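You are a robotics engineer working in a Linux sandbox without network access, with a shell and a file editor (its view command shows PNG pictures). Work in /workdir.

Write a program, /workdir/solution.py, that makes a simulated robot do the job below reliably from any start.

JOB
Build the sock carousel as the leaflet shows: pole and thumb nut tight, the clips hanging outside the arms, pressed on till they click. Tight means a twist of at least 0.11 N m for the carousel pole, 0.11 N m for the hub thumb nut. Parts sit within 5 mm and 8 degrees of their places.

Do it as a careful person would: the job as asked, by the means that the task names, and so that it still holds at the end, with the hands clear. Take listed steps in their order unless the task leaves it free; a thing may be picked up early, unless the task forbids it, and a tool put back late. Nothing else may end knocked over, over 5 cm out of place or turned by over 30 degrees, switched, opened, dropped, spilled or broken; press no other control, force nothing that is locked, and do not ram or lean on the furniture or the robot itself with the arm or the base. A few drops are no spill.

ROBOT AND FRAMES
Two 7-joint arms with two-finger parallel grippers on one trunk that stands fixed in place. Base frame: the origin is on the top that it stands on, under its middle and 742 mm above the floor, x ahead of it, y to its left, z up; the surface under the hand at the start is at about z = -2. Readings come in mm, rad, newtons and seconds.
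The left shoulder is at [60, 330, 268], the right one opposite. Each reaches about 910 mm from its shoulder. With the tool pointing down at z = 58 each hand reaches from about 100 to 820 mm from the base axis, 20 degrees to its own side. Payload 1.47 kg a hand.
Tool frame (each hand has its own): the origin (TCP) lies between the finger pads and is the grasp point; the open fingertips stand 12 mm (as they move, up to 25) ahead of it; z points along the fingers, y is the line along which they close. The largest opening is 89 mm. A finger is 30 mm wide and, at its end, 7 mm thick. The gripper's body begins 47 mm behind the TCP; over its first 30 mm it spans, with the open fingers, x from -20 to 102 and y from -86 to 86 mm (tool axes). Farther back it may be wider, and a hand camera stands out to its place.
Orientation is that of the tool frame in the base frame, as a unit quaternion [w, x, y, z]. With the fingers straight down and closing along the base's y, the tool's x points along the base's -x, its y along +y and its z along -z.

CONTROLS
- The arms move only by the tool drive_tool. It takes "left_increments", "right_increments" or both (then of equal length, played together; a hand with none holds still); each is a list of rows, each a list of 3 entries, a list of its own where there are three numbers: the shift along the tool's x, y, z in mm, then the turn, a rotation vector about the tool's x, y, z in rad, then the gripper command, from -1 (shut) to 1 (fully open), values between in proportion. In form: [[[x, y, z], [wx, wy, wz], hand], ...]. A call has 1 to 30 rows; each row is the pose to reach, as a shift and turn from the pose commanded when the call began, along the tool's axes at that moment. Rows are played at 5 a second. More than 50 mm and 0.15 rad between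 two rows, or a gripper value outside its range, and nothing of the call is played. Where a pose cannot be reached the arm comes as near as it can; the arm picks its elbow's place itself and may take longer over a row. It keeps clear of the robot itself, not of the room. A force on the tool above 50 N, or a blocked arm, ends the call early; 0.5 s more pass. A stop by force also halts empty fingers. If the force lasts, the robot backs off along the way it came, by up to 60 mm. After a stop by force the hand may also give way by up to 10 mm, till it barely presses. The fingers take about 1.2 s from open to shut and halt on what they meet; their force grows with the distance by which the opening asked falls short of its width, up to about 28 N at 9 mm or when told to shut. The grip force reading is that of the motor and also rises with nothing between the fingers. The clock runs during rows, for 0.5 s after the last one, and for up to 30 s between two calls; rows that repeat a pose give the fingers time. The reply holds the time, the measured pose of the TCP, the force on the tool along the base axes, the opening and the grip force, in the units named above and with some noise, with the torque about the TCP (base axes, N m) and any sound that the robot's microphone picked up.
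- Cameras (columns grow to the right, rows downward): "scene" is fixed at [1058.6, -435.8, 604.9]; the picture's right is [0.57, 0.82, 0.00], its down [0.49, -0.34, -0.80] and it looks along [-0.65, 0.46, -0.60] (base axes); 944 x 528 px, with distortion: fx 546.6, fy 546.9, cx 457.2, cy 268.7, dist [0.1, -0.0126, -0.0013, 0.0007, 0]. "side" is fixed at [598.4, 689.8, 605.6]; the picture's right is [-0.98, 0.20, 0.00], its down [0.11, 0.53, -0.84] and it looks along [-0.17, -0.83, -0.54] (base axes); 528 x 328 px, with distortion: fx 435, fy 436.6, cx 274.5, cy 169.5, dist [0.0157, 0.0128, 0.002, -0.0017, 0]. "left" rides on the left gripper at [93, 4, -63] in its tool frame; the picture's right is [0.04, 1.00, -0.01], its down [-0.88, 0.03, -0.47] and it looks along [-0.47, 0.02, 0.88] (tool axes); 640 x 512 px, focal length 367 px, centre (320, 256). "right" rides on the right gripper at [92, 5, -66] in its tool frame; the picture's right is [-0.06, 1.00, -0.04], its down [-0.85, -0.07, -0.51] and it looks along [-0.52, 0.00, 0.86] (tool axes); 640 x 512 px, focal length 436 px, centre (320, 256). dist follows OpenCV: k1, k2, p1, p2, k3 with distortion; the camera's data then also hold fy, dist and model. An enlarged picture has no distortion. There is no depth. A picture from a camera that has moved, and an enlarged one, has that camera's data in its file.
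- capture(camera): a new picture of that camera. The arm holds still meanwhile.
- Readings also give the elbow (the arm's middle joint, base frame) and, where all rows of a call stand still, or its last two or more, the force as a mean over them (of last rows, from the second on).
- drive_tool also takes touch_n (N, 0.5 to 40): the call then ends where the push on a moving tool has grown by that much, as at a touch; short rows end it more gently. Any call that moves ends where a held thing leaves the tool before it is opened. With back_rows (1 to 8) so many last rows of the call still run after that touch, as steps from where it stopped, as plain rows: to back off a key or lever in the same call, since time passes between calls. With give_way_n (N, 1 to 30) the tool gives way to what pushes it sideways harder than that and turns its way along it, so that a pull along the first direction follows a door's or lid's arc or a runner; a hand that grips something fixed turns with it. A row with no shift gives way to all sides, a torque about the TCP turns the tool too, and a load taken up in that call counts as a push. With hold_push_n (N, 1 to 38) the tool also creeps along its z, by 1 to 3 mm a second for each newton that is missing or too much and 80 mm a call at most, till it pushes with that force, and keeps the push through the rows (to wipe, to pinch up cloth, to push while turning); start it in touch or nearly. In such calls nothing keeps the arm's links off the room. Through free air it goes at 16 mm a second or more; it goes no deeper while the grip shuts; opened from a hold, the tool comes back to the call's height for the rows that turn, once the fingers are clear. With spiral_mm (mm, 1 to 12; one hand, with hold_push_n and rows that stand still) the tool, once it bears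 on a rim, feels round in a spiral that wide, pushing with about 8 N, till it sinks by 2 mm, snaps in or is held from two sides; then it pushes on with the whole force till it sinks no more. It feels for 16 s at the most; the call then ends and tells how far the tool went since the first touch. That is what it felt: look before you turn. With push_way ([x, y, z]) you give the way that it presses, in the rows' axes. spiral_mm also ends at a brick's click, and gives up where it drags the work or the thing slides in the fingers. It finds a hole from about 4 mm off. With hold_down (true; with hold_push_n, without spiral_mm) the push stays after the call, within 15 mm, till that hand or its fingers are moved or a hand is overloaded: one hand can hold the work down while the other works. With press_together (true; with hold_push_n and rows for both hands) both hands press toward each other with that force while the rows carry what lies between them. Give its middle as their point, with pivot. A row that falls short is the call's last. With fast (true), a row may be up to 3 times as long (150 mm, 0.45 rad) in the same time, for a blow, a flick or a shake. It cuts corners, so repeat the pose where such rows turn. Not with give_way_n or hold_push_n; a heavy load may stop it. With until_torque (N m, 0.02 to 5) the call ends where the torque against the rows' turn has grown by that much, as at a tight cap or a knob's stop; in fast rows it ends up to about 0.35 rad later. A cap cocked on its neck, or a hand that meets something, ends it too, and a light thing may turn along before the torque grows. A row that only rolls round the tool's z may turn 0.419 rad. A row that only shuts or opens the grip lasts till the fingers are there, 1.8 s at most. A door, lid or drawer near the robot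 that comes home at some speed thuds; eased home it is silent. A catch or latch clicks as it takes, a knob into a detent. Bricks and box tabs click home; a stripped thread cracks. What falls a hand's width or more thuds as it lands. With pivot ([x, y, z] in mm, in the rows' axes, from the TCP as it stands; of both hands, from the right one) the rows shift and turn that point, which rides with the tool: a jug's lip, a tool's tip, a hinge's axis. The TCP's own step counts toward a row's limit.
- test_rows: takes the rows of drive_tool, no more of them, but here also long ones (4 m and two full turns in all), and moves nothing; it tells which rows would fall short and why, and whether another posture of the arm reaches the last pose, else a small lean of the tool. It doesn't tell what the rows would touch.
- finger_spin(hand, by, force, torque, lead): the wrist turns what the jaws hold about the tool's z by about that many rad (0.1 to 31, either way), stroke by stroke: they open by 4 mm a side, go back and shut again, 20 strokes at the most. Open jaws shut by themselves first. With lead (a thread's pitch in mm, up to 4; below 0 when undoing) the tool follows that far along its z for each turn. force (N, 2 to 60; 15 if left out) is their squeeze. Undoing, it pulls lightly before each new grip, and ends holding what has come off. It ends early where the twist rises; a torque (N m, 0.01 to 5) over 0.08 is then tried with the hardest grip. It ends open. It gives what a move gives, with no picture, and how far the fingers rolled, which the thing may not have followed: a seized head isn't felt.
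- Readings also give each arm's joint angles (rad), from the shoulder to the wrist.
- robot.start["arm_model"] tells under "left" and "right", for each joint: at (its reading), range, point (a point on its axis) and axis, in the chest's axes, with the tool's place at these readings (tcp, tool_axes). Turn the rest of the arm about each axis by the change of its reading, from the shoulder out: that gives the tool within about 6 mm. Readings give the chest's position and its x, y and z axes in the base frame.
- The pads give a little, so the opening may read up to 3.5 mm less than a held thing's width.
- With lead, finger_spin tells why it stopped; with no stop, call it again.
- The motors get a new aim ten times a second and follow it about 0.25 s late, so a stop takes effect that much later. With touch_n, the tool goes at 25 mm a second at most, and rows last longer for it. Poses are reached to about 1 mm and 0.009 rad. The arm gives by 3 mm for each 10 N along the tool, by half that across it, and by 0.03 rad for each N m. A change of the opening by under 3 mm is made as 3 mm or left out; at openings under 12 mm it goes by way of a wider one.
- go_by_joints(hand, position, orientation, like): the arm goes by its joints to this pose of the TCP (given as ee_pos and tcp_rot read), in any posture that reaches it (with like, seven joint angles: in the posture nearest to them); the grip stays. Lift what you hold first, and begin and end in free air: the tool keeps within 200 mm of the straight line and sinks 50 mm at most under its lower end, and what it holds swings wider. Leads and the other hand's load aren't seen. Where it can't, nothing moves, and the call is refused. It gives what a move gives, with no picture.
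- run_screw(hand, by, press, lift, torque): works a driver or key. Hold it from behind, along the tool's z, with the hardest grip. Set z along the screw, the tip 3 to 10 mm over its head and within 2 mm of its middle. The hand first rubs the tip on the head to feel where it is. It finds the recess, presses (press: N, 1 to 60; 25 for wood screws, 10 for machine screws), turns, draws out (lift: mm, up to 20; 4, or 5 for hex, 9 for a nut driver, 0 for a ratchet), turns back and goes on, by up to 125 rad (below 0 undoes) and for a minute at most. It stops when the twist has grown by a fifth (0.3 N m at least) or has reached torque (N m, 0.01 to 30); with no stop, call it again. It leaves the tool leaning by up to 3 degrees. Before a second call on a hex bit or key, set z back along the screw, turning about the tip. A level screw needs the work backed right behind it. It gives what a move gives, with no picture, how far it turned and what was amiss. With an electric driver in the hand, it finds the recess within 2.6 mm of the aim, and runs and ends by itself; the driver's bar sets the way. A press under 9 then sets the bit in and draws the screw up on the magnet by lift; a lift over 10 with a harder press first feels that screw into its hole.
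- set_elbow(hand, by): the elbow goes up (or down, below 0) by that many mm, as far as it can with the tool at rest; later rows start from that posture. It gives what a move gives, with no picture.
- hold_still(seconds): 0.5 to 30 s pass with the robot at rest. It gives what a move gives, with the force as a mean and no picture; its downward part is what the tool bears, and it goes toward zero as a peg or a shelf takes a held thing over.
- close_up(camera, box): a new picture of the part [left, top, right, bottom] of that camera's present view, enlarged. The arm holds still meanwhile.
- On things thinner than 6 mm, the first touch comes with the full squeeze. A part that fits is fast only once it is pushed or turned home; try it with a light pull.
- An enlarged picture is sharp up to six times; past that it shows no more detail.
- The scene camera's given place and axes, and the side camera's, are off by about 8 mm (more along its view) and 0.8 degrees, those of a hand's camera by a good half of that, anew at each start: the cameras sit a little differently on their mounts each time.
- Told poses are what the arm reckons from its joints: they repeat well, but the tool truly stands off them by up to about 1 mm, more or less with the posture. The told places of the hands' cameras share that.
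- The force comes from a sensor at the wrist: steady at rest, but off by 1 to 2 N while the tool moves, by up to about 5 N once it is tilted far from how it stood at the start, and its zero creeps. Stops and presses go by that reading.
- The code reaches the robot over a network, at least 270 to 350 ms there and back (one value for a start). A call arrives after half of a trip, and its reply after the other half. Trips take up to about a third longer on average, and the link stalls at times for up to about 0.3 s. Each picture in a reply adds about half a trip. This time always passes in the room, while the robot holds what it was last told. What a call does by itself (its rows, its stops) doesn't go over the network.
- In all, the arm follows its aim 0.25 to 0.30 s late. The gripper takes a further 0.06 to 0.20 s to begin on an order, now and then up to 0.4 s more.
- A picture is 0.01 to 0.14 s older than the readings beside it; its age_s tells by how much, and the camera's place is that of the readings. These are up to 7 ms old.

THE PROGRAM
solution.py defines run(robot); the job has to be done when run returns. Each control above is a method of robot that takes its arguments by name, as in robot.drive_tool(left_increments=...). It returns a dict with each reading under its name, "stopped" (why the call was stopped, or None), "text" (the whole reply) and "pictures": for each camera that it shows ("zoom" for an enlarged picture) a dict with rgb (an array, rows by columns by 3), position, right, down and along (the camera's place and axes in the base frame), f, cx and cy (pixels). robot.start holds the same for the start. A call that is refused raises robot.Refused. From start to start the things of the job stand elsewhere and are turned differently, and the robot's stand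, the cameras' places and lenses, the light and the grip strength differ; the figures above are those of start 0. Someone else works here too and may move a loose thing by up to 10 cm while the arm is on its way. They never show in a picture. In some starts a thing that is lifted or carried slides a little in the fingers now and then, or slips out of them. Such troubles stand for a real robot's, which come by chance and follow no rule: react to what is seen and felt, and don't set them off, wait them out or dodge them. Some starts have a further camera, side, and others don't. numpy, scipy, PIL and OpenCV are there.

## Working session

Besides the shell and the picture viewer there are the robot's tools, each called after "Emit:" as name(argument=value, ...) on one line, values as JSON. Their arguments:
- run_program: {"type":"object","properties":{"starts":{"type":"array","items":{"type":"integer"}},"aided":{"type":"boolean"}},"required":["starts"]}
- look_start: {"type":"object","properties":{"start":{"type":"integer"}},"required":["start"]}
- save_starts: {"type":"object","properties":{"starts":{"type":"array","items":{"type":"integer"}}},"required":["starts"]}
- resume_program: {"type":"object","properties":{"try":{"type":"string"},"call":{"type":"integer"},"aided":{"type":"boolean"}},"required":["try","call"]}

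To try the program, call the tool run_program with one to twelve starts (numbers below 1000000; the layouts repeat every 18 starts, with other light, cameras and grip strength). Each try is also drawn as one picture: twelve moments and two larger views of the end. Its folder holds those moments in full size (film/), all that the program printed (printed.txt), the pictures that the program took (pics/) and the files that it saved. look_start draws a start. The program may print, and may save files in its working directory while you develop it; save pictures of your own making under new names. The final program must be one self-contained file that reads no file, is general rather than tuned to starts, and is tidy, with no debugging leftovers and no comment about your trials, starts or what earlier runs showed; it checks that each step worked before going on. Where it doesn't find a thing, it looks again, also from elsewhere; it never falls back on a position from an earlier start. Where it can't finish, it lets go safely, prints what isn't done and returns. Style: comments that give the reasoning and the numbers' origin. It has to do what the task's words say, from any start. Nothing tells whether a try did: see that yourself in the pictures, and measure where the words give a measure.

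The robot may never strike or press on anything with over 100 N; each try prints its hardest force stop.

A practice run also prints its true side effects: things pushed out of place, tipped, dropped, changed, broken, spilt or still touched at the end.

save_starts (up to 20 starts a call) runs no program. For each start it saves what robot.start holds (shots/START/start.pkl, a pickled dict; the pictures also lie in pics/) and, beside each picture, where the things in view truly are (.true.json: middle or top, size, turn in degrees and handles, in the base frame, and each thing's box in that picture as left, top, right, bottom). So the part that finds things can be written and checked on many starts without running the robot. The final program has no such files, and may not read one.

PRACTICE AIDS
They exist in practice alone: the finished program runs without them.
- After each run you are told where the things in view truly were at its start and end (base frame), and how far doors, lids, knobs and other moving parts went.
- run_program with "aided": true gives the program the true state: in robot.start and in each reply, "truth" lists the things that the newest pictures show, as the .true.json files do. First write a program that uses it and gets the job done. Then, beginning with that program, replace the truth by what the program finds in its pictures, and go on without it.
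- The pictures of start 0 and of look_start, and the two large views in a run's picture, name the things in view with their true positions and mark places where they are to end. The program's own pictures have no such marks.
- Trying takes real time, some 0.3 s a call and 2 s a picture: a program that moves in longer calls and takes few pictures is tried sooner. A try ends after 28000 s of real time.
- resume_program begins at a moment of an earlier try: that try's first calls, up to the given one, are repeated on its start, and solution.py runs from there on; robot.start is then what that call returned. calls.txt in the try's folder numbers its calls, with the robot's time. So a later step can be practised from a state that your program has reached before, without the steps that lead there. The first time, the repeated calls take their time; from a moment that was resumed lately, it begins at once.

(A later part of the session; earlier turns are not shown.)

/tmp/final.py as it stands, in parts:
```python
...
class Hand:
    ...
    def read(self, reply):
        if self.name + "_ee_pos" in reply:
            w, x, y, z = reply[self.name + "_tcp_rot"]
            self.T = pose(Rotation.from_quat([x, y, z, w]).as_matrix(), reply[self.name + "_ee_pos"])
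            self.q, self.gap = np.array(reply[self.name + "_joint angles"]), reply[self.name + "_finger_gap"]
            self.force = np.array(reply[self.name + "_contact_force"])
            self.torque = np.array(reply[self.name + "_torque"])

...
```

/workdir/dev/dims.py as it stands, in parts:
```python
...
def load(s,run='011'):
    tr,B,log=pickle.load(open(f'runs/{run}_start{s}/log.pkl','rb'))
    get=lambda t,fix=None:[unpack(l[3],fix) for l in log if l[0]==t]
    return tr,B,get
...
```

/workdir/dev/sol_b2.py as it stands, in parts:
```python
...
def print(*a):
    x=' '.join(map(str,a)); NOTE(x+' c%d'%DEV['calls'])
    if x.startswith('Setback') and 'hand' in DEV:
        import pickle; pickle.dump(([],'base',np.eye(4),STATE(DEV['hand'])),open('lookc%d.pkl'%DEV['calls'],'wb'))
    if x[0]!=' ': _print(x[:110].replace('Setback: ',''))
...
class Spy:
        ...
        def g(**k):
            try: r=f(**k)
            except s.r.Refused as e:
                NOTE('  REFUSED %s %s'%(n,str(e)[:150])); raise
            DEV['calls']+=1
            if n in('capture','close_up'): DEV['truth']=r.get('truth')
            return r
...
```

```bash
cd /workdir && n=$(grep -n "not on its seat" runs/038_start154/log.txt | head -1| cut -d: -f1); sed -n "$((n-52)),$((n+4))p" runs/038_start154/log.txt | cut -c1-200; echo ...; sed -n "$((n+4)),\$p" runs/038_start154/log.txt | grep -v "^    \.\|  hold\|  refit\|watcher\|  turn" | cut -c1-200 | head -60
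```

```text
    . 6.18 [-4.3 -1.6 36.9] [-0.7 1.8]
    . 6.18 [-3.5 -0.5 38.5] [-0.8 1.7]
  pressed arm H -1.82 [-3.5 -0.5 38.5] 
  turn -4.00 24.8
  refit [-0.0 0.0 0.2] [-0.9 -1.2 0.3] (0.70 0.71 0.76)
  seat arm fast 0.86 H -0.56 aside 2.70 angle 3.28 #43 c544 E[-0.4  0.6 -0. ] 3/3 yaw-147
  refit [-0.0 -0.0 -0.0] [-0.0 -0.0 -0.0] (0.59)
  watcher [0.1 0.2 0.0] 0.59 #44 c545 E[ 0.3  0.4 -0.8] 2/2 yaw-147
== done arm t 987 real 2058
inspect arm 3 0.85 moved 0.88 0.02 [197.7 -350.5 21.9] up 1.00 #45 c555 E[-0.3  0.5 -0.1] 1/0 yaw-147
seize arm right cost 2.83 grasp [34.2 0.0 26.9] [0.5 0.0 -0.9] [-0.9 0.0 -0.5] w 11.5 tool z [-0.3 -0.4 -0.9]
  still there 0.79 88 [0.3 0.2 0.2]
  shut [-0.1 0.1 -0.1] gap 11.6 [0.5 -1.6 -0.6]
  carried in [-229.3 128.8 103.8]
  hold arm 1 0 0.72 19 [-0.0 -0.0 -0.0] 0.02 slid 0.71 19 [0.1 -0.1 -0.0] 0.56
  held 0.72 [-0.0 -0.0 -0.0] 0.02 #46 c564 E[ 0.5 -0.1 -0.9] 1/1 yaw-147
put arm 0.21 tool z [0.4 0.3 -0.9] q [0.3 -0.4 -0.0 2.6 0.3 0.5 2.6]
  turn 0.00 3.25
  refit [0.0 -0.0 -0.0] [-0.0 -0.1 0.6] (0.57 0.46)
  hold arm 2 1 0.32 73 [-0.2 0.3 0.1] 0.41 SLID 0.72 28 [0.5 0.4 3.1] 2.43
  held 0.73 [0.6 0.6 3.4] 2.25 #47 c570 E[0.5 1.5 0.7] 3/3 yaw-147
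  turn 2.00 14.9
  refit [0.0 -0.0 -0.0] [-0.0 -0.1 -0.3] (0.55 0.56)
  hold arm 2 1 0.72 29 [0.3 0.1 0.2] 0.16 slid 0.79 20 [1.3 -0.0 0.6] 0.15
  held 0.75 [0.5 0.2 0.5] 0.27 #48 c573 E[1.  0.9 0. ] 0/0 yaw-147
    . 16.7 [0.0 0.0 0.0] [0.0 0.0]
    . 13.7 [-0.3 0.3 0.5] [0.4 -0.1]
    . 11.7 [0.9 0.8 3.5] [0.5 0.2]
    . 10.4 [0.8 0.8 4.7] [1.2 0.3]
    . 8.21 [1.9 1.6 5.2] [1.5 0.7]
    . 6.31 [1.9 1.0 5.0] [2.1 1.2]
    . 4.01 [2.8 1.8 5.7] [2.6 1.6]
    . 1.21 [2.9 2.1 5.3] [3.3 1.8]
    . -0.99 [2.0 1.6 5.2] [4.0 2.4]
    . -7.49 [2.0 1.6 5.2] [0.0 0.0]
  try (0 0) H -0.49 of 15.3 [2.0 1.6 5.2] at [-4.4 -0.1] 
  set arm H -0.49 [2.0 1.6 5.2] 
    . 17.7 [0.0 0.0 0.0] [0.0 0.0]
    . 17.6 [-1.5 0.1 5.4] [0.2 0.0]
    . 17.5 [-3.4 -0.3 8.7] [0.3 0.0]
    . 17.5 [-3.8 -1.7 13.6] [0.4 0.1]
    . 17.4 [-2.9 -1.4 17.7] [0.2 0.1]
    . 17.4 [-3.3 -0.6 22.0] [0.2 0.1]
    . 17.4 [-4.5 -0.1 26.6] [0.2 0.0]
    . 17.3 [-5.3 -1.2 31.1] [0.2 0.1]
    . 17.3 [-4.5 -1.1 35.2] [0.1 0.1]
    . 17.2 [-3.2 -1.2 37.7] [-0.3 0.1]
    . 17.2 [-2.2 0.0 38.4] [-0.7 -0.2]
  pressed arm H 9.16 [-2.2 0.0 38.4] 
  turn 0.00 43.1
  refit [0.1 -0.2 -0.4] [-1.6 0.8 -1.2] (0.63 0.66 0.70)
  seat arm fast 0.32 H 15.0 aside 0.98 angle 1.44 #49 c608 E[-1.4  0.8 13.9] 0/12 yaw-147
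Setback: the arm is not on its seat. c608
  turn 0.00 29.5
  refit [0.0 0.1 -0.1] [-0.3 0.0 -0.2] (0.68 0.65 0.59)
  refit [0.0 0.0 0.0] [-0.0 -0.0 -0.0] (0.51)
  watcher [-0.2 -0.6 -0.7] 0.51 #50 c615 E[ 0.4  0.7 -0.4] 0/0 yaw-147
...
found arm 0.65 [493.0 -194.2 219.8] -0.98
inspect arm 3 0.66 moved 87.3 3.14 [493.1 -194.3 220.5] up -0.98 #51 c710 E[1.1 1.7 7.5] 168/12 yaw-147
seize arm right cost 2.24 grasp [55.4 -14.4 4.8] [-0.3 1.0 -0.0] [-1.0 -0.3 0.0] w 9.58 tool z [0.3 -0.9 0.1]
  still there 0.56 84 [-0.1 -0.2 -0.1]
  shut [0.4 0.1 -0.3] gap 9.70 [0.8 -0.1 -1.5]
  carried in [73.8 60.7 290.0]
  held 0.36 [0.2 0.1 0.1] 0.00 #52 c720 E[0.9 1.7 7.4] 168/12 yaw-147
put arm 0.24 tool z [-0.7 0.7 0.0] q [-0.1 1.0 0.0 1.2 0.9 2.3 2.3]
Setback: the carousel has been moved. c728
base 0.13 [505.4 -58.3 17.6]
base 0.14 [603.3 -206.1 0.7]
Setback: the base is not to be seen. c743
set down arm right [574.4 62.3 41.4]
  STOP drive_tool stopped in row 6 (right hand): the force on the tool changed by as much as was asked; the commanded pose now lies on the row's line, as far along as the tool got [575.  69.  84.] [-1
base 0.84 [439.7 -229.1 3.7]
Setback: the carousel is not as it was. c768
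base 0.86 [439.8 -229.2 3.8]
Setback: the carousel is not as it was. c788
base 0.85 [439.7 -229.3 3.7]
Setback: the carousel is not as it was. c808
base 0.85 [439.9 -229.3 3.6]
Setback: the carousel is not as it was. c828
base 0.85 [439.8 -229.3 3.7]
Setback: the carousel is not as it was. c848
base 0.85 [439.9 -229.2 3.5]
Setback: the carousel is not as it was. c868
base 0.85 [439.8 -229.2 3.7]
Setback: the carousel is not as it was. c888
base 0.85 [439.9 -229.2 3.7]
Setback: the carousel is not as it was. c908
base 0.85 [439.8 -229.3 3.5]
Setback: the carousel is not as it was. c928
base 0.86 [439.9 -229.3 3.8]
Setback: the carousel is not as it was. c948
Not finished: the carousel is not as it was. Not fitted: arm, arm, cover, nut, clip, clip, clip, clip, clip, clip. c948
```

```bash
cd /workdir; sed -n 260,288p runs/038_start141/calls.txt | cut -c1-260; ./py dev/look.py 141:23 141:24 -raw
```

```text
260 538.8 s drive_tool
261 539.9 s drive_tool
262 541.0 s drive_tool
263 542.1 s drive_tool
264 543.2 s drive_tool
265 544.9 s drive_tool
266 546.6 s drive_tool
267 548.1 s drive_tool
268 549.5 s go_by_joints
269 552.5 s go_by_joints
270 555.2 s go_by_joints
271 556.7 s go_by_joints
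272 558.2 s drive_tool
273 559.3 s drive_tool
274 560.4 s drive_tool
275 561.5 s drive_tool
276 562.6 s drive_tool
277 563.6 s drive_tool
278 564.8 s drive_tool
279 565.9 s drive_tool
280 567.5 s drive_tool
281 569.4 s go_by_joints
282 569.8 s close_up
283 572.4 s go_by_joints
284 572.8 s close_up
285 577.9 s go_by_joints
286 578.3 s close_up
287 580.9 s go_by_joints
288 581.2 s close_up
```

View /workdir/dev/m1.png

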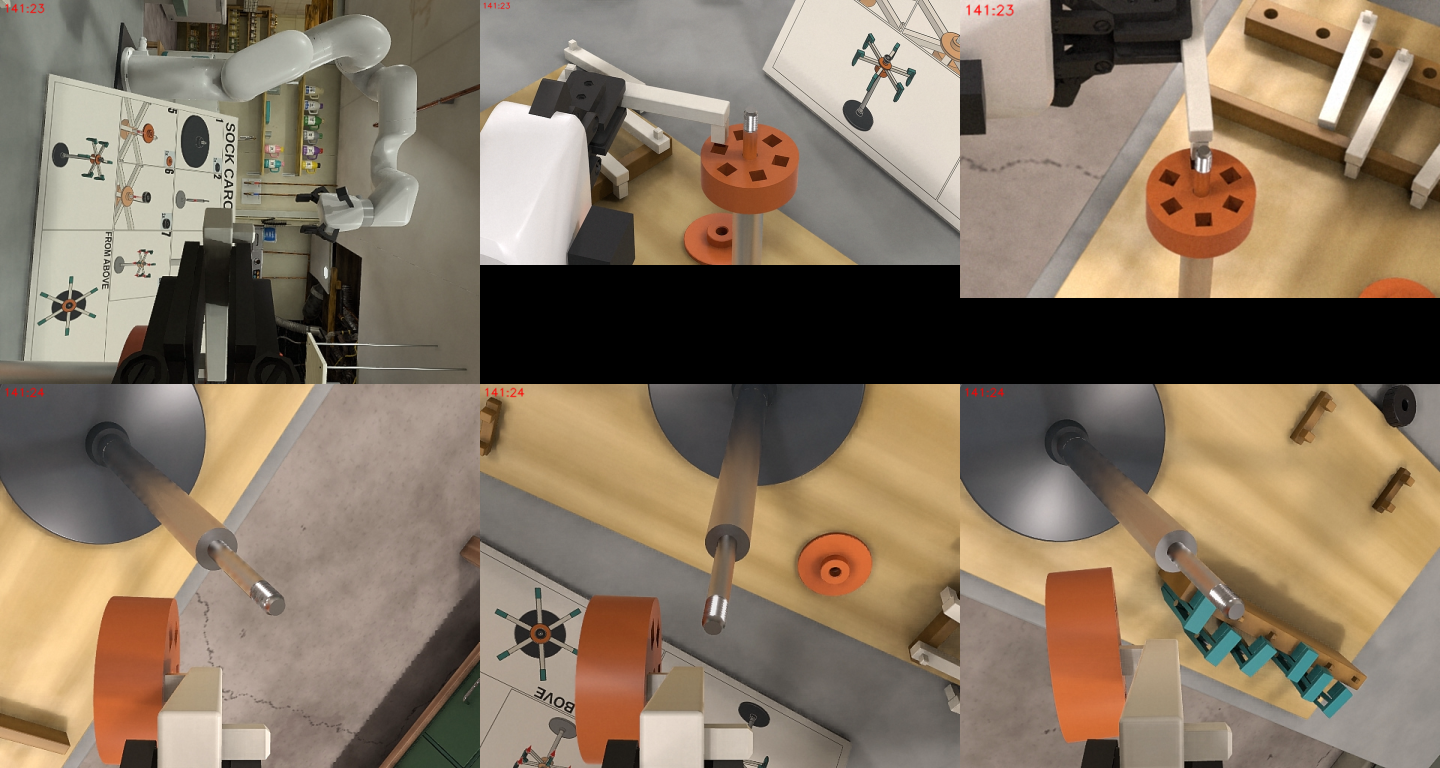

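```bash
cd /workdir && cat > dev/ins.py <<'EOF'
import re,glob,numpy as np,sys
rows=[]
num=lambda s:[float(x) for x in re.findall(r'-?\d+\.?\d*',s)]
for f in sorted(glob.glob('runs/03[1-9]_start*/log.txt')+glob.glob('runs/04*_start*/log.txt')):
    L=open(f).read().split('\n'); g=None
    for i,l in enumerate(L):
        if l.startswith('seize arm'):
            v=num(l); g=(v[1]+v[4]*19, v[10]<10.6, v[4])
        if l.startswith('  set arm') and g:
            j=i-1
            while not L[j].startswith('  try'): j-=1
            t=num(L[j]); s=num(l); k=i+1; P=[]
            while k<len(L) and not L[k].startswith('  pressed') and not L[k].startswith('Setback'):
                if L[k].startswith('    .'): P.append(num(L[k][5:]))
                k+=1
            c=next((p[0]-8 for p in P if p[3]>3.5),None)
            rows.append((g[0],g[1],f[5:17],s[0],s[3],np.hypot(*t[-2:])*0.9,c,num(L[k])[0] if k<len(L) and L[k].startswith('  pressed') else None))
print(len(rows))
for r in sorted(rows,key=lambda r:(r[1],r[0])):
    if r[0]>24 or r[4]<8.9 or (r[6] or 0)>r[3]+1.5 or r[5]>2.5: print('lever %.0f vert %d %s H %.1f F %.1f drift %.1f contact %s end %s'%(*r[:6],'%.1f'%r[6] if r[6] is not None else None,r[7]))
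print(np.histogram([r[0] for r in rows if not r[1]],[0,10,15,20,25,30,40,50,100]))
EOF
./py dev/ins.py
```

```text
204
lever 15 vert 0 038_start139 H 6.0 F 10.7 drift 1.2 contact 7.6 end -1.08
lever 16 vert 0 037_start135 H 0.5 F 8.7 drift 1.0 contact -0.1 end -0.62
lever 26 vert 0 037_start136 H 6.4 F 14.6 drift 0.6 contact 6.3 end -1.08
lever 26 vert 0 038_start154 H 6.6 F 12.0 drift 1.4 contact 7.0 end -1.82
lever 26 vert 0 038_start140 H 6.8 F 9.7 drift 0.7 contact 6.7 end -0.71
lever 26 vert 0 036_start122 H 6.5 F 12.1 drift 1.1 contact 5.5 end -1.43
lever 28 vert 0 036_start112 H 6.7 F 14.9 drift 0.8 contact 6.9 end -0.25
lever 28 vert 0 038_start148 H 6.3 F 15.4 drift 1.0 contact 7.7 end -0.6
lever 29 vert 0 036_start112 H 5.6 F 15.1 drift 0.9 contact 5.4 end -1.6
lever 29 vert 0 038_start148 H 6.8 F 13.6 drift 0.6 contact 7.0 end -0.1
lever 29 vert 0 036_start119 H 5.3 F 9.3 drift 0.9 contact 7.5 end 0.15
lever 29 vert 0 036_start122 H 6.6 F 15.4 drift 0.2 contact 8.0 end -0.37
lever 29 vert 0 037_start137 H 6.2 F 14.0 drift 0.6 contact 7.3 end -0.32
lever 30 vert 0 036_start111 H 6.1 F 14.4 drift 0.9 contact 6.3 end -1.54
lever 30 vert 0 036_start111 H 6.8 F 13.9 drift 0.4 contact 7.4 end -1.24
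lever 30 vert 0 036_start116 H 4.8 F 9.2 drift 1.1 contact 4.6 end -1.17
lever 30 vert 0 038_start145 H 6.9 F 9.5 drift 1.2 contact 9.3 end 0.58
lever 30 vert 0 038_start152 H 6.2 F 13.7 drift 1.5 contact 8.3 end -0.09
lever 30 vert 0 038_start152 H 5.9 F 16.0 drift 0.5 contact 7.3 end -0.19
lever 30 vert 0 038_start148 H 6.8 F 14.5 drift 1.4 contact 7.0 end -0.99
lever 30 vert 0 038_start140 H 5.5 F 11.4 drift 1.2 contact 4.8 end -0.93
lever 30 vert 0 036_start120 H 6.7 F 13.9 drift 0.8 contact 8.0 end -0.64
lever 30 vert 0 038_start153 H 6.2 F 9.6 drift 1.2 contact 5.9 end -0.99
lever 30 vert 0 038_start153 H 6.9 F 9.6 drift 1.0 contact 6.8 end -0.7
lever 30 vert 0 037_start125 H 6.4 F 9.4 drift 1.4 contact 6.6 end -1.11
lever 30 vert 0 038_start145 H 0.1 F 9.1 drift 0.3 contact 0.9 end 0.32
lever 30 vert 0 037_start136 H -0.1 F 8.2 drift 0.7 contact -0.2 end -0.4
lever 31 vert 0 038_start139 H 6.1 F 13.6 drift 0.5 contact 7.2 end -0.37
lever 31 vert 0 036_start116 H 6.2 F 9.5 drift 1.2 contact 5.8 end -0.35
lever 31 vert 0 037_start124 H 6.3 F 13.3 drift 0.5 contact 5.7 end -0.99
lever 31 vert 0 036_start112 H 6.9 F 16.5 drift 0.6 contact 5.9 end -1.35
lever 31 vert 0 036_start122 H 6.8 F 11.5 drift 1.2 contact 6.8 end -0.86
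lever 31 vert 0 037_start128 H 6.2 F 9.3 drift 0.3 contact 5.9 end -0.96
lever 31 vert 0 037_start132 H 6.9 F 14.4 drift 0.2 contact 7.1 end -0.65
lever 31 vert 0 038_start140 H 6.7 F 13.8 drift 1.2 contact 7.3 end -0.98
lever 31 vert 0 038_start146 H 6.1 F 9.3 drift 0.9 contact 5.1 end -1.69
lever 31 vert 0 037_start126 H 6.8 F 15.4 drift 1.0 contact 7.7 end -0.89
lever 31 vert 0 037_start131 H 6.2 F 14.1 drift 0.3 contact 6.7 end -0.59
lever 31 vert 0 037_start131 H 7.0 F 13.7 drift 0.5 contact 6.7 end 0.13
lever 31 vert 0 036_start114 H 6.2 F 13.2 drift 0.5 contact 6.0 end -0.57
lever 31 vert 0 037_start138 H 5.3 F 12.9 drift 0.6 contact 4.9 end -0.76
lever 31 vert 0 036_start120 H 5.7 F 9.1 drift 1.4 contact 5.5 end -0.01
lever 31 vert 0 037_start138 H 6.5 F 9.1 drift 0.8 contact 6.7 end -0.98
lever 31 vert 0 036_start111 H 6.8 F 12.3 drift 0.8 contact 6.7 end -1.78
lever 31 vert 0 038_start147 H 7.1 F 16.5 drift 0.6 contact 7.2 end -1.51
lever 32 vert 0 036_start108 H 4.6 F 9.1 drift 0.6 contact 3.7 end -0.88
lever 32 vert 0 036_start109 H 7.0 F 9.1 drift 0.8 contact 6.8 end -1.67
lever 32 vert 0 036_start109 H 6.2 F 13.7 drift 0.9 contact 4.2 end -0.77
lever 32 vert 0 036_start119 H 6.8 F 12.1 drift 0.6 contact 6.8 end -0.1
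lever 32 vert 0 036_start119 H 5.9 F 9.4 drift 0.6 contact 6.3 end -0.32
lever 32 vert 0 037_start123 H 0.2 F 8.7 drift 0.8 contact 1.1 end -1.12
lever 32 vert 0 037_start125 H 6.3 F 15.8 drift 1.1 contact 7.6 end -0.64
lever 32 vert 0 037_start133 H 5.1 F 12.9 drift 0.5 contact 5.6 end -0.72
lever 32 vert 0 038_start143 H 6.3 F 15.7 drift 2.0 contact 8.3 end -0.35
lever 32 vert 0 038_start143 H 0.9 F 9.4 drift 0.6 contact -0.1 end -0.58
lever 32 vert 0 038_start145 H 5.8 F 12.2 drift 0.6 contact 6.8 end -0.34
lever 32 vert 0 036_start108 H 6.3 F 9.4 drift 1.2 contact 6.4 end -1.58
lever 32 vert 0 037_start126 H 6.9 F 14.1 drift 1.3 contact 7.1 end -1.98
lever 32 vert 0 037_start136 H 6.0 F 15.1 drift 0.8 contact 7.2 end -0.84
lever 32 vert 0 038_start139 H 6.1 F 13.0 drift 0.4 contact 7.0 end -0.46
lever 32 vert 0 038_start154 H 4.9 F 12.4 drift 0.5 contact 5.1 end -0.11
lever 32 vert 0 037_start137 H 7.0 F 12.9 drift 0.9 contact 6.2 end -0.49
lever 32 vert 0 036_start119 H 6.2 F 13.3 drift 1.1 contact 8.6 end 0.49
lever 32 vert 0 038_start146 H 6.6 F 14.5 drift 1.4 contact 8.3 end -0.66
lever 32 vert 0 036_start108 H 5.7 F 10.4 drift 1.6 contact 4.3 end -1.34
lever 32 vert 0 037_start126 H 6.2 F 14.4 drift 0.6 contact 6.2 end -0.57
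lever 32 vert 0 037_start137 H 6.5 F 10.4 drift 0.4 contact 7.0 end -0.46
lever 32 vert 0 036_start122 H 6.7 F 15.0 drift 1.5 contact 7.3 end -0.77
lever 32 vert 0 037_start128 H 6.5 F 14.6 drift 0.8 contact 5.8 end -0.91
lever 32 vert 0 037_start132 H 5.4 F 11.4 drift 0.9 contact 4.7 end -0.4
lever 32 vert 0 038_start140 H 7.0 F 15.3 drift 1.2 contact 6.9 end -0.97
lever 32 vert 0 036_start111 H 6.6 F 15.4 drift 1.0 contact 6.6 end -1.51
lever 32 vert 0 036_start114 H 6.7 F 9.3 drift 0.7 contact 6.4 end -0.9
lever 32 vert 0 038_start147 H 5.4 F 13.2 drift 1.4 contact 8.1 end -0.7
lever 32 vert 0 037_start125 H 6.5 F 13.2 drift 0.3 contact 6.1 end -0.11
lever 32 vert 0 037_start125 H 6.7 F 13.8 drift 1.1 contact 7.5 end -1.28
lever 32 vert 0 037_start126 H 7.0 F 12.4 drift 0.5 contact 6.4 end -0.84
lever 32 vert 0 036_start111 H 7.0 F 13.4 drift 0.7 contact 7.0 end -1.38
lever 32 vert 0 038_start142 H 6.5 F 9.4 drift 1.1 contact 6.0 end -1.92
lever 33 vert 0 038_start142 H 6.6 F 13.6 drift 0.7 contact 5.3 end -0.75
lever 41 vert 0 038_start139 H 0.9 F 9.1 drift 1.9 contact 5.0 end -0.51
lever 42 vert 0 036_start121 H 0.4 F 9.3 drift 2.5 contact 7.3 end -1.7
lever 42 vert 0 036_start116 H 5.7 F 9.6 drift 0.8 contact 7.0 end -1.04
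lever 42 vert 0 038_start152 H 6.2 F 10.6 drift 0.8 contact 8.3 end -1.5
lever 44 vert 0 038_start146 H 5.2 F 9.5 drift 1.2 contact 9.0 end -0.78
lever 44 vert 0 037_start136 H 6.5 F 9.2 drift 1.0 contact 6.2 end -1.55
lever 44 vert 0 038_start154 H -0.5 F 5.2 drift 4.0 contact 9.6 end 9.16
lever 44 vert 0 037_start131 H 5.3 F 11.5 drift 0.9 contact 6.5 end -0.93
lever 45 vert 0 037_start123 H 6.5 F 9.3 drift 0.7 contact 10.2 end -0.2
lever 45 vert 0 037_start124 H 6.6 F 11.2 drift 1.4 contact 8.1 end -1.31
lever 45 vert 0 036_start120 H 6.2 F 11.9 drift 1.0 contact 6.2 end -0.66
lever 45 vert 0 037_start138 H 5.1 F 11.3 drift 0.9 contact 6.4 end -0.27
lever 45 vert 0 037_start137 H 5.3 F 9.7 drift 0.9 contact 8.7 end -1.54
lever 46 vert 0 036_start120 H 4.2 F 11.2 drift 0.1 contact 8.0 end -0.78
lever 46 vert 0 036_start116 H 5.6 F 12.2 drift 0.8 contact 6.9 end -0.24
lever 46 vert 0 037_start133 H 0.1 F 10.5 drift 4.2 contact 8.2 end 0.02
lever 46 vert 0 037_start128 H 6.3 F 11.2 drift 0.8 contact 7.3 end -1.39
lever 46 vert 0 038_start152 H 6.8 F 9.5 drift 0.8 contact 7.3 end -0.27
lever 46 vert 0 037_start135 H -2.0 F 4.6 drift 3.0 contact -2.2 end -2.46
lever 46 vert 0 038_start153 H 0.2 F 8.5 drift 0.4 contact -0.7 end -1.18
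lever 46 vert 0 036_start121 H 0.4 F 9.5 drift 0.9 contact 0.3 end 0.03
lever 46 vert 0 036_start121 H 4.3 F 10.2 drift 0.6 contact 7.8 end -0.46
lever 47 vert 0 036_start122 H 5.5 F 10.1 drift 0.7 contact 8.1 end -0.83
lever 47 vert 0 037_start133 H 3.2 F 9.1 drift 1.5 contact 5.1 end -0.88
lever 48 vert 0 038_start140 H 5.5 F 10.0 drift 1.2 contact 7.0 end -1.13
lever 49 vert 0 038_start143 H 0.4 F 0.3 drift 0.9 contact -1.2 end -1.29
lever 49 vert 0 037_start123 H 6.8 F 10.9 drift 0.7 contact 8.5 end -0.96
lever 49 vert 0 038_start142 H 6.3 F 11.1 drift 1.1 contact 8.3 end -1.27
lever 51 vert 0 036_start121 H -1.5 F 3.6 drift 1.6 contact 1.9 end -1.06
lever 63 vert 0 037_start133 H 0.5 F 8.5 drift 0.3 contact 2.2 end -0.33
lever 78 vert 0 038_start145 H -0.8 F 5.7 drift 1.0 contact 4.2 end 0.42
lever 79 vert 0 036_start109 H -0.8 F 5.1 drift 1.6 contact 8.3 end -2.17
lever 33 vert 1 037_start132 H 5.2 F 14.1 drift 0.4 contact 5.6 end -1.16
lever 33 vert 1 036_start114 H 6.3 F 9.5 drift 1.0 contact 6.9 end -0.79
lever 35 vert 1 036_start120 H 6.7 F 9.1 drift 0.5 contact 7.1 end -0.73
lever 35 vert 1 037_start124 H 6.6 F 12.6 drift 0.6 contact 6.4 end -1.38
lever 35 vert 1 037_start138 H 6.7 F 11.3 drift 1.0 contact 7.3 end -1.08
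lever 36 vert 1 037_start128 H 6.2 F 14.1 drift 0.3 contact 6.5 end -1.45
lever 36 vert 1 036_start113 H 5.6 F 12.5 drift 0.5 contact 6.6 end -0.8
lever 36 vert 1 038_start146 H 6.6 F 11.5 drift 0.9 contact 7.2 end -1.31
lever 36 vert 1 037_start126 H 6.3 F 12.5 drift 0.5 contact 7.3 end -0.98
lever 36 vert 1 038_start147 H 5.7 F 12.9 drift 1.1 contact 5.9 end -0.27
lever 37 vert 1 036_start116 H 5.6 F 14.7 drift 0.1 contact 8.2 end -0.73
lever 37 vert 1 037_start133 H 6.7 F 13.5 drift 0.8 contact 8.0 end 0.45
lever 37 vert 1 036_start122 H 5.8 F 9.5 drift 0.5 contact 6.2 end -1.01
lever 37 vert 1 038_start140 H 6.4 F 9.5 drift 1.3 contact 6.9 end -1.14
lever 37 vert 1 036_start108 H 6.4 F 9.9 drift 1.3 contact 8.2 end -1.31
lever 37 vert 1 038_start142 H 5.5 F 9.5 drift 1.8 contact 5.8 end -1.61
lever 37 vert 1 038_start142 H 6.7 F 13.4 drift 1.3 contact 7.1 end -1.68
lever 37 vert 1 038_start152 H 5.3 F 11.5 drift 1.1 contact 7.1 end -0.82
lever 38 vert 1 038_start139 H 6.4 F 12.3 drift 0.2 contact 7.7 end -0.71
lever 38 vert 1 036_start121 H 4.7 F 12.9 drift 0.6 contact 6.8 end -1.21
lever 38 vert 1 036_start111 H 7.0 F 15.9 drift 0.8 contact 8.1 end -0.56
lever 38 vert 1 037_start136 H 5.9 F 9.3 drift 0.4 contact 7.4 end -1.03
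lever 38 vert 1 038_start154 H 6.3 F 9.3 drift 1.2 contact 8.1 end -1.16
lever 50 vert 1 036_start112 H 4.3 F 9.2 drift 0.6 contact 5.4 end -2.02
lever 50 vert 1 038_start148 H 6.4 F 9.3 drift 1.5 contact 8.4 end -1.33
lever 50 vert 1 037_start138 H 6.0 F 9.2 drift 1.3 contact 7.2 end -0.74
lever 51 vert 1 036_start113 H 5.6 F 10.3 drift 0.8 contact 8.5 end -0.6
lever 54 vert 1 038_start143 H 4.4 F 9.1 drift 1.1 contact 6.7 end -0.86
lever 55 vert 1 037_start125 H 5.0 F 11.6 drift 0.8 contact 8.3 end -0.88
lever 64 vert 1 037_start124 H 5.3 F 9.3 drift 0.7 contact 6.8 end -1.41
lever 69 vert 1 037_start123 H 5.5 F 12.3 drift 0.5 contact 9.5 end -0.84
lever 69 vert 1 038_start141 H 4.3 F 9.8 drift 0.8 contact None end -11.0
(array([ 0, 12, 50,  0, 13, 65, 28,  4]), array([  0,  10,  15,  20,  25,  30,  40,  50, 100]))
```

```bash
cd /workdir && for s in 139 152; do grep -n "in the way of the pole" -B4 -A0 runs/038_start$s/log.txt | cut -c1-170; grep -m3 "put pole\|  try" runs/038_start$s/log.txt; done; grep -m1 -B9 "  try" runs/038_start152/log.txt | cut -c1-150; echo; grep -h "did not get the arm" -B4 runs/038_start1{39,45,46,47}/log.txt | grep -v "still\|inspect" | sed 's/STOP drive_tool stopped in \(row [0-9]*\).*got/STOP \1/' | cut -c1-170
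```

```text
51-  held 0.62 [-8.4 -0.0 -1.4] 0.70 #9 c139 E[-2.8  2.   5.8] 1/0
52-  refit [0.0 -0.0 0.0] [0.0 0.0 0.0] (0.00 0.90)
53-  hold pole 2 1 0.68 21 [-0.1 0.2 0.6] 0.27 slid 0.65 22 [5.1 -1.1 -3.0] 1.48
54-  held 0.67 [-0.1 0.2 0.7] 0.31 #10 c142 E[-3.7  1.9  6.6] 0/1
55:Setback: something is in the way of the pole. c145
put pole 0.32 tool z [0.7 -0.7 0.0] q [0.8 0.5 0.0 2.4 -1.6 1.6 -0.3]
put pole 0.37 tool z [0.4 0.9 0.0] q [-0.4 0.5 -0.0 2.3 1.5 1.6 0.3]
  try (0 0) H 7.07 of 13.6 [1.0 -2.2 3.2] at [0.2 1.3] 
51-  held 0.68 [0.0 -0.0 -0.2] 0.31 #10 c137 E[ 0.7 -0.1 13.8] 0/0
52-  refit [-0.0 -0.0 0.0] [0.0 0.0 0.0] (0.74 0.78 0.75)
53-  hold pole 3 1 0.73 24 [-0.6 -0.1 -0.3] 0.19 slid 0.70 26 [-1.0 -0.1 -0.5] 0.29
54-  held 0.71 [-0.9 -0.1 -0.4] 0.31 #11 c141 E[ 0.3  0.1 13.6] 0/0
55:Setback: something is in the way of the pole. c144
--
68-  held 0.68 [0.6 0.3 0.1] 0.30 #15 c161 E[ 0.8  0.5 13.5] 0/0
69-  refit [0.0 0.0 -0.0] [0.0 0.0 0.0] (0.78 0.78 0.75)
70-  hold pole 3 1 0.71 26 [0.0 -0.2 0.3] 0.21 slid 0.71 26 [-0.4 -0.0 0.9] 0.31
71-  held 0.71 [0.0 -0.2 0.4] 0.21 #16 c165 E[ 0.5  0.2 14.2] 0/0
72:Setback: something is in the way of the pole. c168
put pole 0.33 tool z [-0.7 -0.7 -0.3] q [0.4 1.0 -0.2 1.2 -0.4 2.1 2.6]
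put pole 0.33 tool z [-0.7 -0.7 -0.3] q [0.5 1.0 -0.2 1.2 -0.4 2.1 2.6]
put pole 0.33 tool z [-0.7 -0.7 -0.3] q [0.5 1.0 -0.2 1.2 -0.4 2.1 2.6]
  hold pole 3 1 0.78 22 [-0.0 0.1 -0.7] 0.49 slid 0.78 21 [0.1 0.1 -0.7] 0.73
  held 0.79 [0.0 0.1 -0.7] 0.53 #23 c210 E[-0.4 -0.1 -0.5] 0/0
    . 14.1 [0.0 0.0 0.0] [0.0 0.0]
    . 13.2 [-0.2 0.3 0.2] [0.6 -0.1]
    . 10.5 [-0.2 0.3 0.3] [0.3 0.0]
    . 9.30 [0.0 0.3 0.4] [0.4 0.0]
    . 7.40 [0.0 0.3 0.1] [0.5 0.1]
    . 5.20 [-0.2 0.3 0.1] [0.3 0.1]
    . 4.40 [-1.5 0.5 3.6] [0.0 0.0]
  try (0 0) H 4.90 of 13.3 [-1.5 0.5 3.6] at [-0.2 0.2] 

  held 0.58 [-0.2 -0.2 -0.1] 0.06 #57 c647 E[-1.1 -0.8 -0.1] 90/90 yaw-171
  meeting 0.64 0.00
seize arm left cost 4.14 grasp [-19.0 0.0 -5.2] [0.7 0.0 -0.7] [-0.7 0.0 -0.7] w 7.70 tool z [0.8 -0.6 0.0]
  shut [0.5 -0.2 0.7] gap 11.1 [2.0 1.3 1.1]
Setback: the fingers did not get the arm. c657
--
  held 0.59 [-0.3 -0.3 -0.1] 0.04 #60 c669 E[ 0.2 -1.1  1.5] 31/31 yaw-171
  meeting 1.00 0.00
seize arm left cost 4.14 grasp [-19.0 0.0 -5.2] [0.7 0.0 -0.7] [-0.7 0.0 -0.7] w 7.70 tool z [0.4 -0.6 -0.7]
  shut [-0.6 -0.4 -0.0] gap 11.1 [-0.2 -0.1 0.4]
Setback: the fingers did not get the arm. c676
--
  held 0.58 [-0.1 0.3 -0.0] 0.10 #64 c721 E[ 0.1 -0.   0.2] 31/31 yaw-171
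  meeting 0.82 0.00
seize arm left cost 4.14 grasp [-19.0 0.0 -5.2] [0.7 0.0 -0.7] [-0.7 0.0 -0.7] w 7.70 tool z [0.4 -0.6 -0.7]
  shut [-0.6 0.4 -0.1] gap 11.1 [0.8 0.6 0.7]
Setback: the fingers did not get the arm. c728
--
  held 0.64 [-0.1 -0.0 -0.0] 0.04 #67 c739 E[ 0.4 -0.1 -0.5] 31/31 yaw-171
  meeting 0.78 0.00
seize arm left cost 4.15 grasp [-19.0 0.0 -5.2] [0.7 0.0 -0.7] [-0.7 0.0 -0.7] w 7.70 tool z [0.4 -0.6 -0.7]
  shut [-0.1 0.4 0.2] gap 11.1 [-0.5 0.5 0.4]
Setback: the fingers did not get the arm. c746
--
seize arm right cost 3.33 grasp [29.3 0.0 28.1] [-0.5 0.0 -0.9] [-0.9 0.0 0.5] w 11.4 tool z [-0.5 -0.2 -0.8]
  STOP row 3 [ 209. -387.   50.] [-0.2 -1.8  0.7] c462
  shut [0.0 -0.1 18.1] gap 19.5 [-0.2 -1.8 0.7]
Setback: the fingers did not get the arm. c464
--
seize arm left cost 2.89 grasp [52.2 22.4 4.8] [-0.0 -1.0 0.0] [1.0 -0.0 0.0] w 9.69 tool z [-0.0 0.0 -1.0]
  STOP row 6 [ 302. -302.   44.] [-0.5  0.7  1.6] c583
  shut [-0.4 0.5 6.4] gap 18.9 [-0.5 0.7 1.6]
Setback: the fingers did not get the arm. c585
--
seize arm left cost 3.01 grasp [60.5 26.0 4.8] [0.3 -1.0 0.0] [-1.0 -0.3 0.0] w 9.69 tool z [-0.1 -0.3 -1.0]
  STOP row 6 [ 302. -310.   45.] [-0.1  0.   1.3] c611
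  shut [0.4 -0.6 3.5] gap 19.2 [-0.1 0.0 1.3]
Setback: the fingers did not get the arm. c613
--
seize arm right cost 3.64 grasp [45.6 24.6 4.8] [0.3 -1.0 0.0] [1.0 0.3 -0.0] w 9.69 tool z [-0.0 -0.3 -1.0]
  STOP row 5 [ 303. -294.   44.] [-0.8 -0.8  0.8] c639
  shut [-0.0 0.6 4.0] gap 18.9 [-0.8 -0.8 0.8]
Setback: the fingers did not get the arm. c641
--
seize arm right cost 5.01 grasp [0.0 21.6 -20.8] [-0.0 -0.5 0.9] [-0.0 -0.9 -0.5] w 7.92 tool z [-0.6 -0.1 -0.8]
  STOP row 5 [ 155. -230.   27.] [-0.1  0.2 -0.3] c619
  shut [-0.4 0.4 2.5] gap 16.8 [-0.1 0.2 -0.3]
Setback: the fingers did not get the arm. c621
```

```bash
cd /workdir && n=$(grep -n "slipped" runs/038_start140/log.txt | head -1| cut -d: -f1); sed -n "$((n-5)),$((n+150))p" runs/038_start140/log.txt | grep -v "^    \.\|  refit\|watcher\|  turn\|  swing\|seat clip fitted\|eased" | cut -c1-170 | head -50; grep -B6 "no longer go on" runs/038_start142/log.txt | cut -c1-170;  grep -B3 "no free way" runs/038_start148/log.txt | cut -c1-170; ./py - <<'EOF'
import pickle
s=pickle.load(open('/workdir/shots/15/start.pkl','rb')); m=s['arm_model']['right']; print([j['range'] for j in m['joints']] if 'joints' in m else m.keys())
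EOF
sed -n 88,147p src/c_kin.py
```

```text
== done clip t 1842 real 3592
inspect clip 3 0.78 moved 0.82 0.05 [793.8 -404.6 28.4] up 1.00 #77 c927 E[-0.2  0.4  0.4] 0/0 yaw161
seize clip right cost 1.77 grasp [7.7 2.1 33.1] [0.0 0.3 -1.0] [-0.0 1.0 0.3] w 29.0 tool z [0.3 -0.0 -1.0]
  still there 0.74 121 [0.2 -0.1 0.1]
  shut [-0.6 -0.2 -0.2] gap 29.3 [0.1 -0.9 -0.6]
Setback: the clip slipped out of the fingers. c935
found clip 0.67 [815.6 -270.0 6.2] 0.42
inspect clip 3 0.80 moved 0.45 0.02 [765.7 -385.2 30.1] up 1.00 #79 c959 E[ 0.7 -0.2  0.1] 2/2 yaw161
seize clip right cost 1.32 grasp [7.7 -0.0 28.6] [0.0 0.0 -1.0] [-0.0 1.0 0.0] w 29.0 tool z [0.0 0.0 -1.0]
  still there 0.73 107 [-0.1 -0.1 0.1]
  shut [0.6 -0.4 -0.5] gap 28.7 [0.6 0.9 -0.1]
  carried in [267.1 19.1 150.7]
  hold clip 1 0 0.52 56 [0.0 0.2 0.0] 0.07 slid 0.65 40 [-2.1 0.4 2.3] 2.01
  held 0.52 [0.0 0.2 0.0] 0.07 #80 c968 E[1.  0.4 0.6] 2/2 yaw161
put clip 0.29 tool z [-0.0 -0.0 -1.0] q [0.2 0.2 0.0 1.7 -0.0 1.2 -2.1]
  hold clip 2 1 0.56 100 [-0.3 0.0 0.5] 0.28 SLID 0.65 80 [-0.6 -0.0 0.9] 1.28
  held 0.64 [-0.7 -0.0 1.1] 1.25 #81 c972 E[-0.7  0.3 -0.3] 1/0 yaw161
  hold clip 2 1 0.61 86 [-0.1 -0.3 -0.2] 0.13 slid 0.58 94 [-0.3 -0.3 -0.3] 1.89
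  held 0.60 [-0.1 -0.3 -0.3] 0.22 #82 c975 E[-0.3  0.2  0.3] 0/1 yaw161
  try (0 0) H -0.06 of 6.77 [-0.3 0.4 2.2] at [0.1 -0.1] 
  HEARD snap c987
  on clip H -4.66 [0.4 0.6 19.6] snap
  straightened -0.83 [-0.5 -0.9 0.3]
  set clip H -2.60 [0.2 -1.0 0.3] snap
  seat clip fast 0.73 H -0.33 aside 0.18 angle 0.70 #83 c1000 E[-0.  -0.   0.2] 1/0 yaw161
== done clip t 1990 real 3864
inspect clip 3 0.74 moved 1.03 0.02 [729.0 -381.0 30.4] up 1.00 #85 c1010 E[-0.  -0.   0.4] 2/2 yaw161
seize clip right cost 1.19 grasp [7.7 -0.0 28.6] [0.0 0.0 -1.0] [-0.0 1.0 0.0] w 29.0 tool z [-0.0 0.0 -1.0]
  still there 0.73 101 [-0.2 0.2 -0.0]
  shut [0.2 -0.3 -0.4] gap 29.3 [0.2 -0.2 -0.5]
  carried in [236.7 99.3 152.9]
  hold clip 1 0 0.51 59 [0.1 -0.4 0.1] 0.02 slid 0.66 40 [-1.9 -0.4 2.7] 1.77
  held 0.51 [0.1 -0.4 0.1] 0.02 #86 c1019 E[0.3 0.2 0.7] 2/1 yaw161
put clip 0.39 tool z [0.0 -0.0 -1.0] q [-0.0 0.2 0.0 1.7 -0.0 1.2 -1.2]
  hold clip 2 1 0.58 74 [-0.5 0.3 0.4] 0.61 slid 0.56 77 [-0.6 0.3 0.5] 0.60
  held 0.57 [-0.6 0.3 0.5] 0.80 #87 c1023 E[-0.5 -0.3 -0.1] 1/0 yaw161
  hold clip 2 1 0.58 74 [-0.0 0.4 -0.3] 0.17 slid 0.60 69 [0.3 0.3 -0.7] 0.43
  held 0.58 [-0.0 0.3 -0.6] 0.18 #88 c1026 E[-0.   0.1 -0.5] 0/0 yaw161
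  try (0 0) H 0.20 of 6.77 [0.1 -0.2 2.7] at [-0.2 -0.6] 
  HEARD snap c1037
  on clip H -2.90 [0.2 0.0 18.0] snap
  straightened -0.90 [-1.0 -0.2 0.9]
  set clip H -1.37 [-1.0 0.1 0.9] snap
  seat clip fast 0.72 H -0.01 aside 0.58 angle 1.24 #89 c1050 E[ 0.3 -0.2 -0.2] 0/0 yaw161
== done clip t 2070 real 4037
inspect clip 3 0.77 moved 0.60 0.04 [692.5 -376.4 30.2] up 1.00 #92 c1058 E[0.5 0.6 0.2] 2/2 yaw161
seize clip right cost 1.25 grasp [7.7 -0.0 28.6] [0.0 0.0 -1.0] [-0.0 1.0 0.0] w 29.0 tool z [0.0 0.0 -1.0]
  still there 0.75 108 [0.3 -0.2 0.3]
  shut [-0.5 -0.1 0.0] gap 28.7 [0.5 -0.6 -0.4]
  carried in [199.3 99.3 153.0]
  hold arm 2 1 0.61 57 [0.6 0.5 -0.1] 0.09 slid 0.66 50 [0.6 0.5 -0.2] 1.35
  held 0.67 [0.7 0.8 -0.2] 0.13 #34 c425 E[-1.   0.6 -1.6] 0/0 yaw-123
  turn -120.0 1.18
  refit [-0.0 -0.0 0.0] [0.0 0.0 0.4] (0.31 0.46)
  hold arm 2 1 0.56 61 [0.3 0.2 -0.3] 0.22 SLID 0.66 45 [0.7 -0.3 -2.4] 0.43
  held 0.64 [0.7 -0.3 -2.4] 0.47 #35 c428 E[-3.   1.9 -1.9] 0/0 yaw-123
Setback: the arm can no longer go on. c429
  meeting 1.48 0.03
seize arm right cost 2.62 grasp [35.9 0.0 24.9] [-0.3 0.0 -1.0] [1.0 0.0 -0.3] w 11.1 tool z [0.8 0.6 0.1]
  REFUSED go_by_joints it found no way there; nothing moved
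Setback: there is no free way for the arm. c589
dict_keys(['at', 'range', 'point', 'axis', 'slides', 'tcp', 'tool_axes'])

    def solve(self, goals, Q, relax=0.0, steps=24, margin=0.1):
        """Damped least squares from the postures Q to the tool poses. With relax, the spare freedom
        draws the elbow up. Returns the postures and which of them reach, off the joints' stops."""
        Q = np.array(Q, float)
        for step in range(steps):
            G = self.links(Q)
            T = G[:, 7] @ self.tool
            # A length of 300 mm counts like one radian.
            error = np.hstack([(goals[..., :3, 3] - T[:, :3, 3]) / 300,
                               rotvec(goals[..., :3, :3] @ T[:, :3, :3].transpose(0, 2, 1))])
            if step == steps - 1 or (not relax and np.abs(error).max() < 2e-4):
                break
            axes = (G[:, :7, :3, :3] @ self.axis[..., None])[..., 0]
            points = (G[:, :7, :3, :3] @ self.point[..., None])[..., 0] + G[:, :7, :3, 3]
            Jt = np.concatenate([np.cross(axes, T[:, None, :3, 3] - points) / 300, axes], 2)
            J = Jt.transpose(0, 2, 1)
            wish = np.zeros_like(Q)
            if relax and step < steps - 6:
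                wish = relax * (np.clip(Q, self.lo + 0.45, self.hi - 0.45) - Q) * 3
                wish[:, 2] -= relax * Q[:, 2]
            rest = error[..., None] - J @ wish[..., None]
            move = wish + (Jt @ np.linalg.solve(J @ Jt + 4e-4 * np.eye(6), rest))[..., 0]
            Q += move / np.maximum(np.abs(move).max(1, keepdims=True) / 0.6, 1)
            if relax:
                Q[:, ::2] = wrap(Q[:, ::2])
            Q[:, 1::2] = np.clip(Q[:, 1::2], self.lo[1::2], self.hi[1::2])
            # The elbow is straight at 0.4 rad; stay on the bent side of that.
            Q[:, 3] = np.maximum(Q[:, 3], 0.62)
        inside = ((Q > self.lo + margin) & (Q < self.hi - margin)).all(1)
        return Q, inside & (np.abs(error).max(1) < 2e-3)

    def postures(self, goals):
        """For each of the tool poses: the postures that reach it, the most comfortable first."""
        goals = np.asarray(goals)
        seeds = np.array([(0, 0, 0, 1.7, 0, 1.3, 0), (0, 0, 0, 1.7, 1.5, 1.3, 0), (0, 0, 0, 1.7, -1.5, 1.3, 0),
                          (0, 0, 0, 1.7, 0, -0.8, 0), (0.9, 0, -0.9, 1.9, 0, 1.3, 0), (-0.9, 0, 0.9, 1.9, 0, 1.3, 0)])
        wrist = self.to_wrist(goals)
        Q = np.tile(seeds, (len(goals), 1, 1))
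        Q[..., 0] += (np.arctan2(wrist[:, 1], wrist[:, 0]) * self.axis[0, 2])[:, None]
        Q, goal = Q.reshape(-1, 7), np.repeat(goals, len(seeds), 0)
        roll = self.tcp(Q)[:, :3, :3].transpose(0, 2, 1) @ goal[:, :3, :3]
        Q[:, 6] = np.arctan2(roll[:, 1, 0] - roll[:, 0, 1], roll[:, 0, 0] + roll[:, 1, 1]) * self.axis[6, 2]
        Q, good = self.solve(goal, Q, relax=0.15)
        found = []
        for some, ok in zip(Q.reshape(len(goals), -1, 7), good.reshape(len(goals), -1)):
            distinct = []
            for q in sorted(some[ok], key=self.strain):
                if all(np.abs(q - other).max() > 0.25 for other in distinct):
                    distinct.append(q)
            found.append(distinct)
        return found

    def strain(self, q):
        """How poor a posture is: near a stop, elbow swung out, elbow or wrist nearly straight."""
        near_stop = np.maximum(0.5 - np.minimum(q - self.lo, self.hi - q), 0)
        return (8 * (near_stop ** 2).sum() + 0.3 * q[2] ** 2 + 0.05 * q[4] ** 2
                + 4 * max(1.0 - q[3], 0) ** 2 + 4 * max(0.45 - abs(q[5]), 0) ** 2)
```

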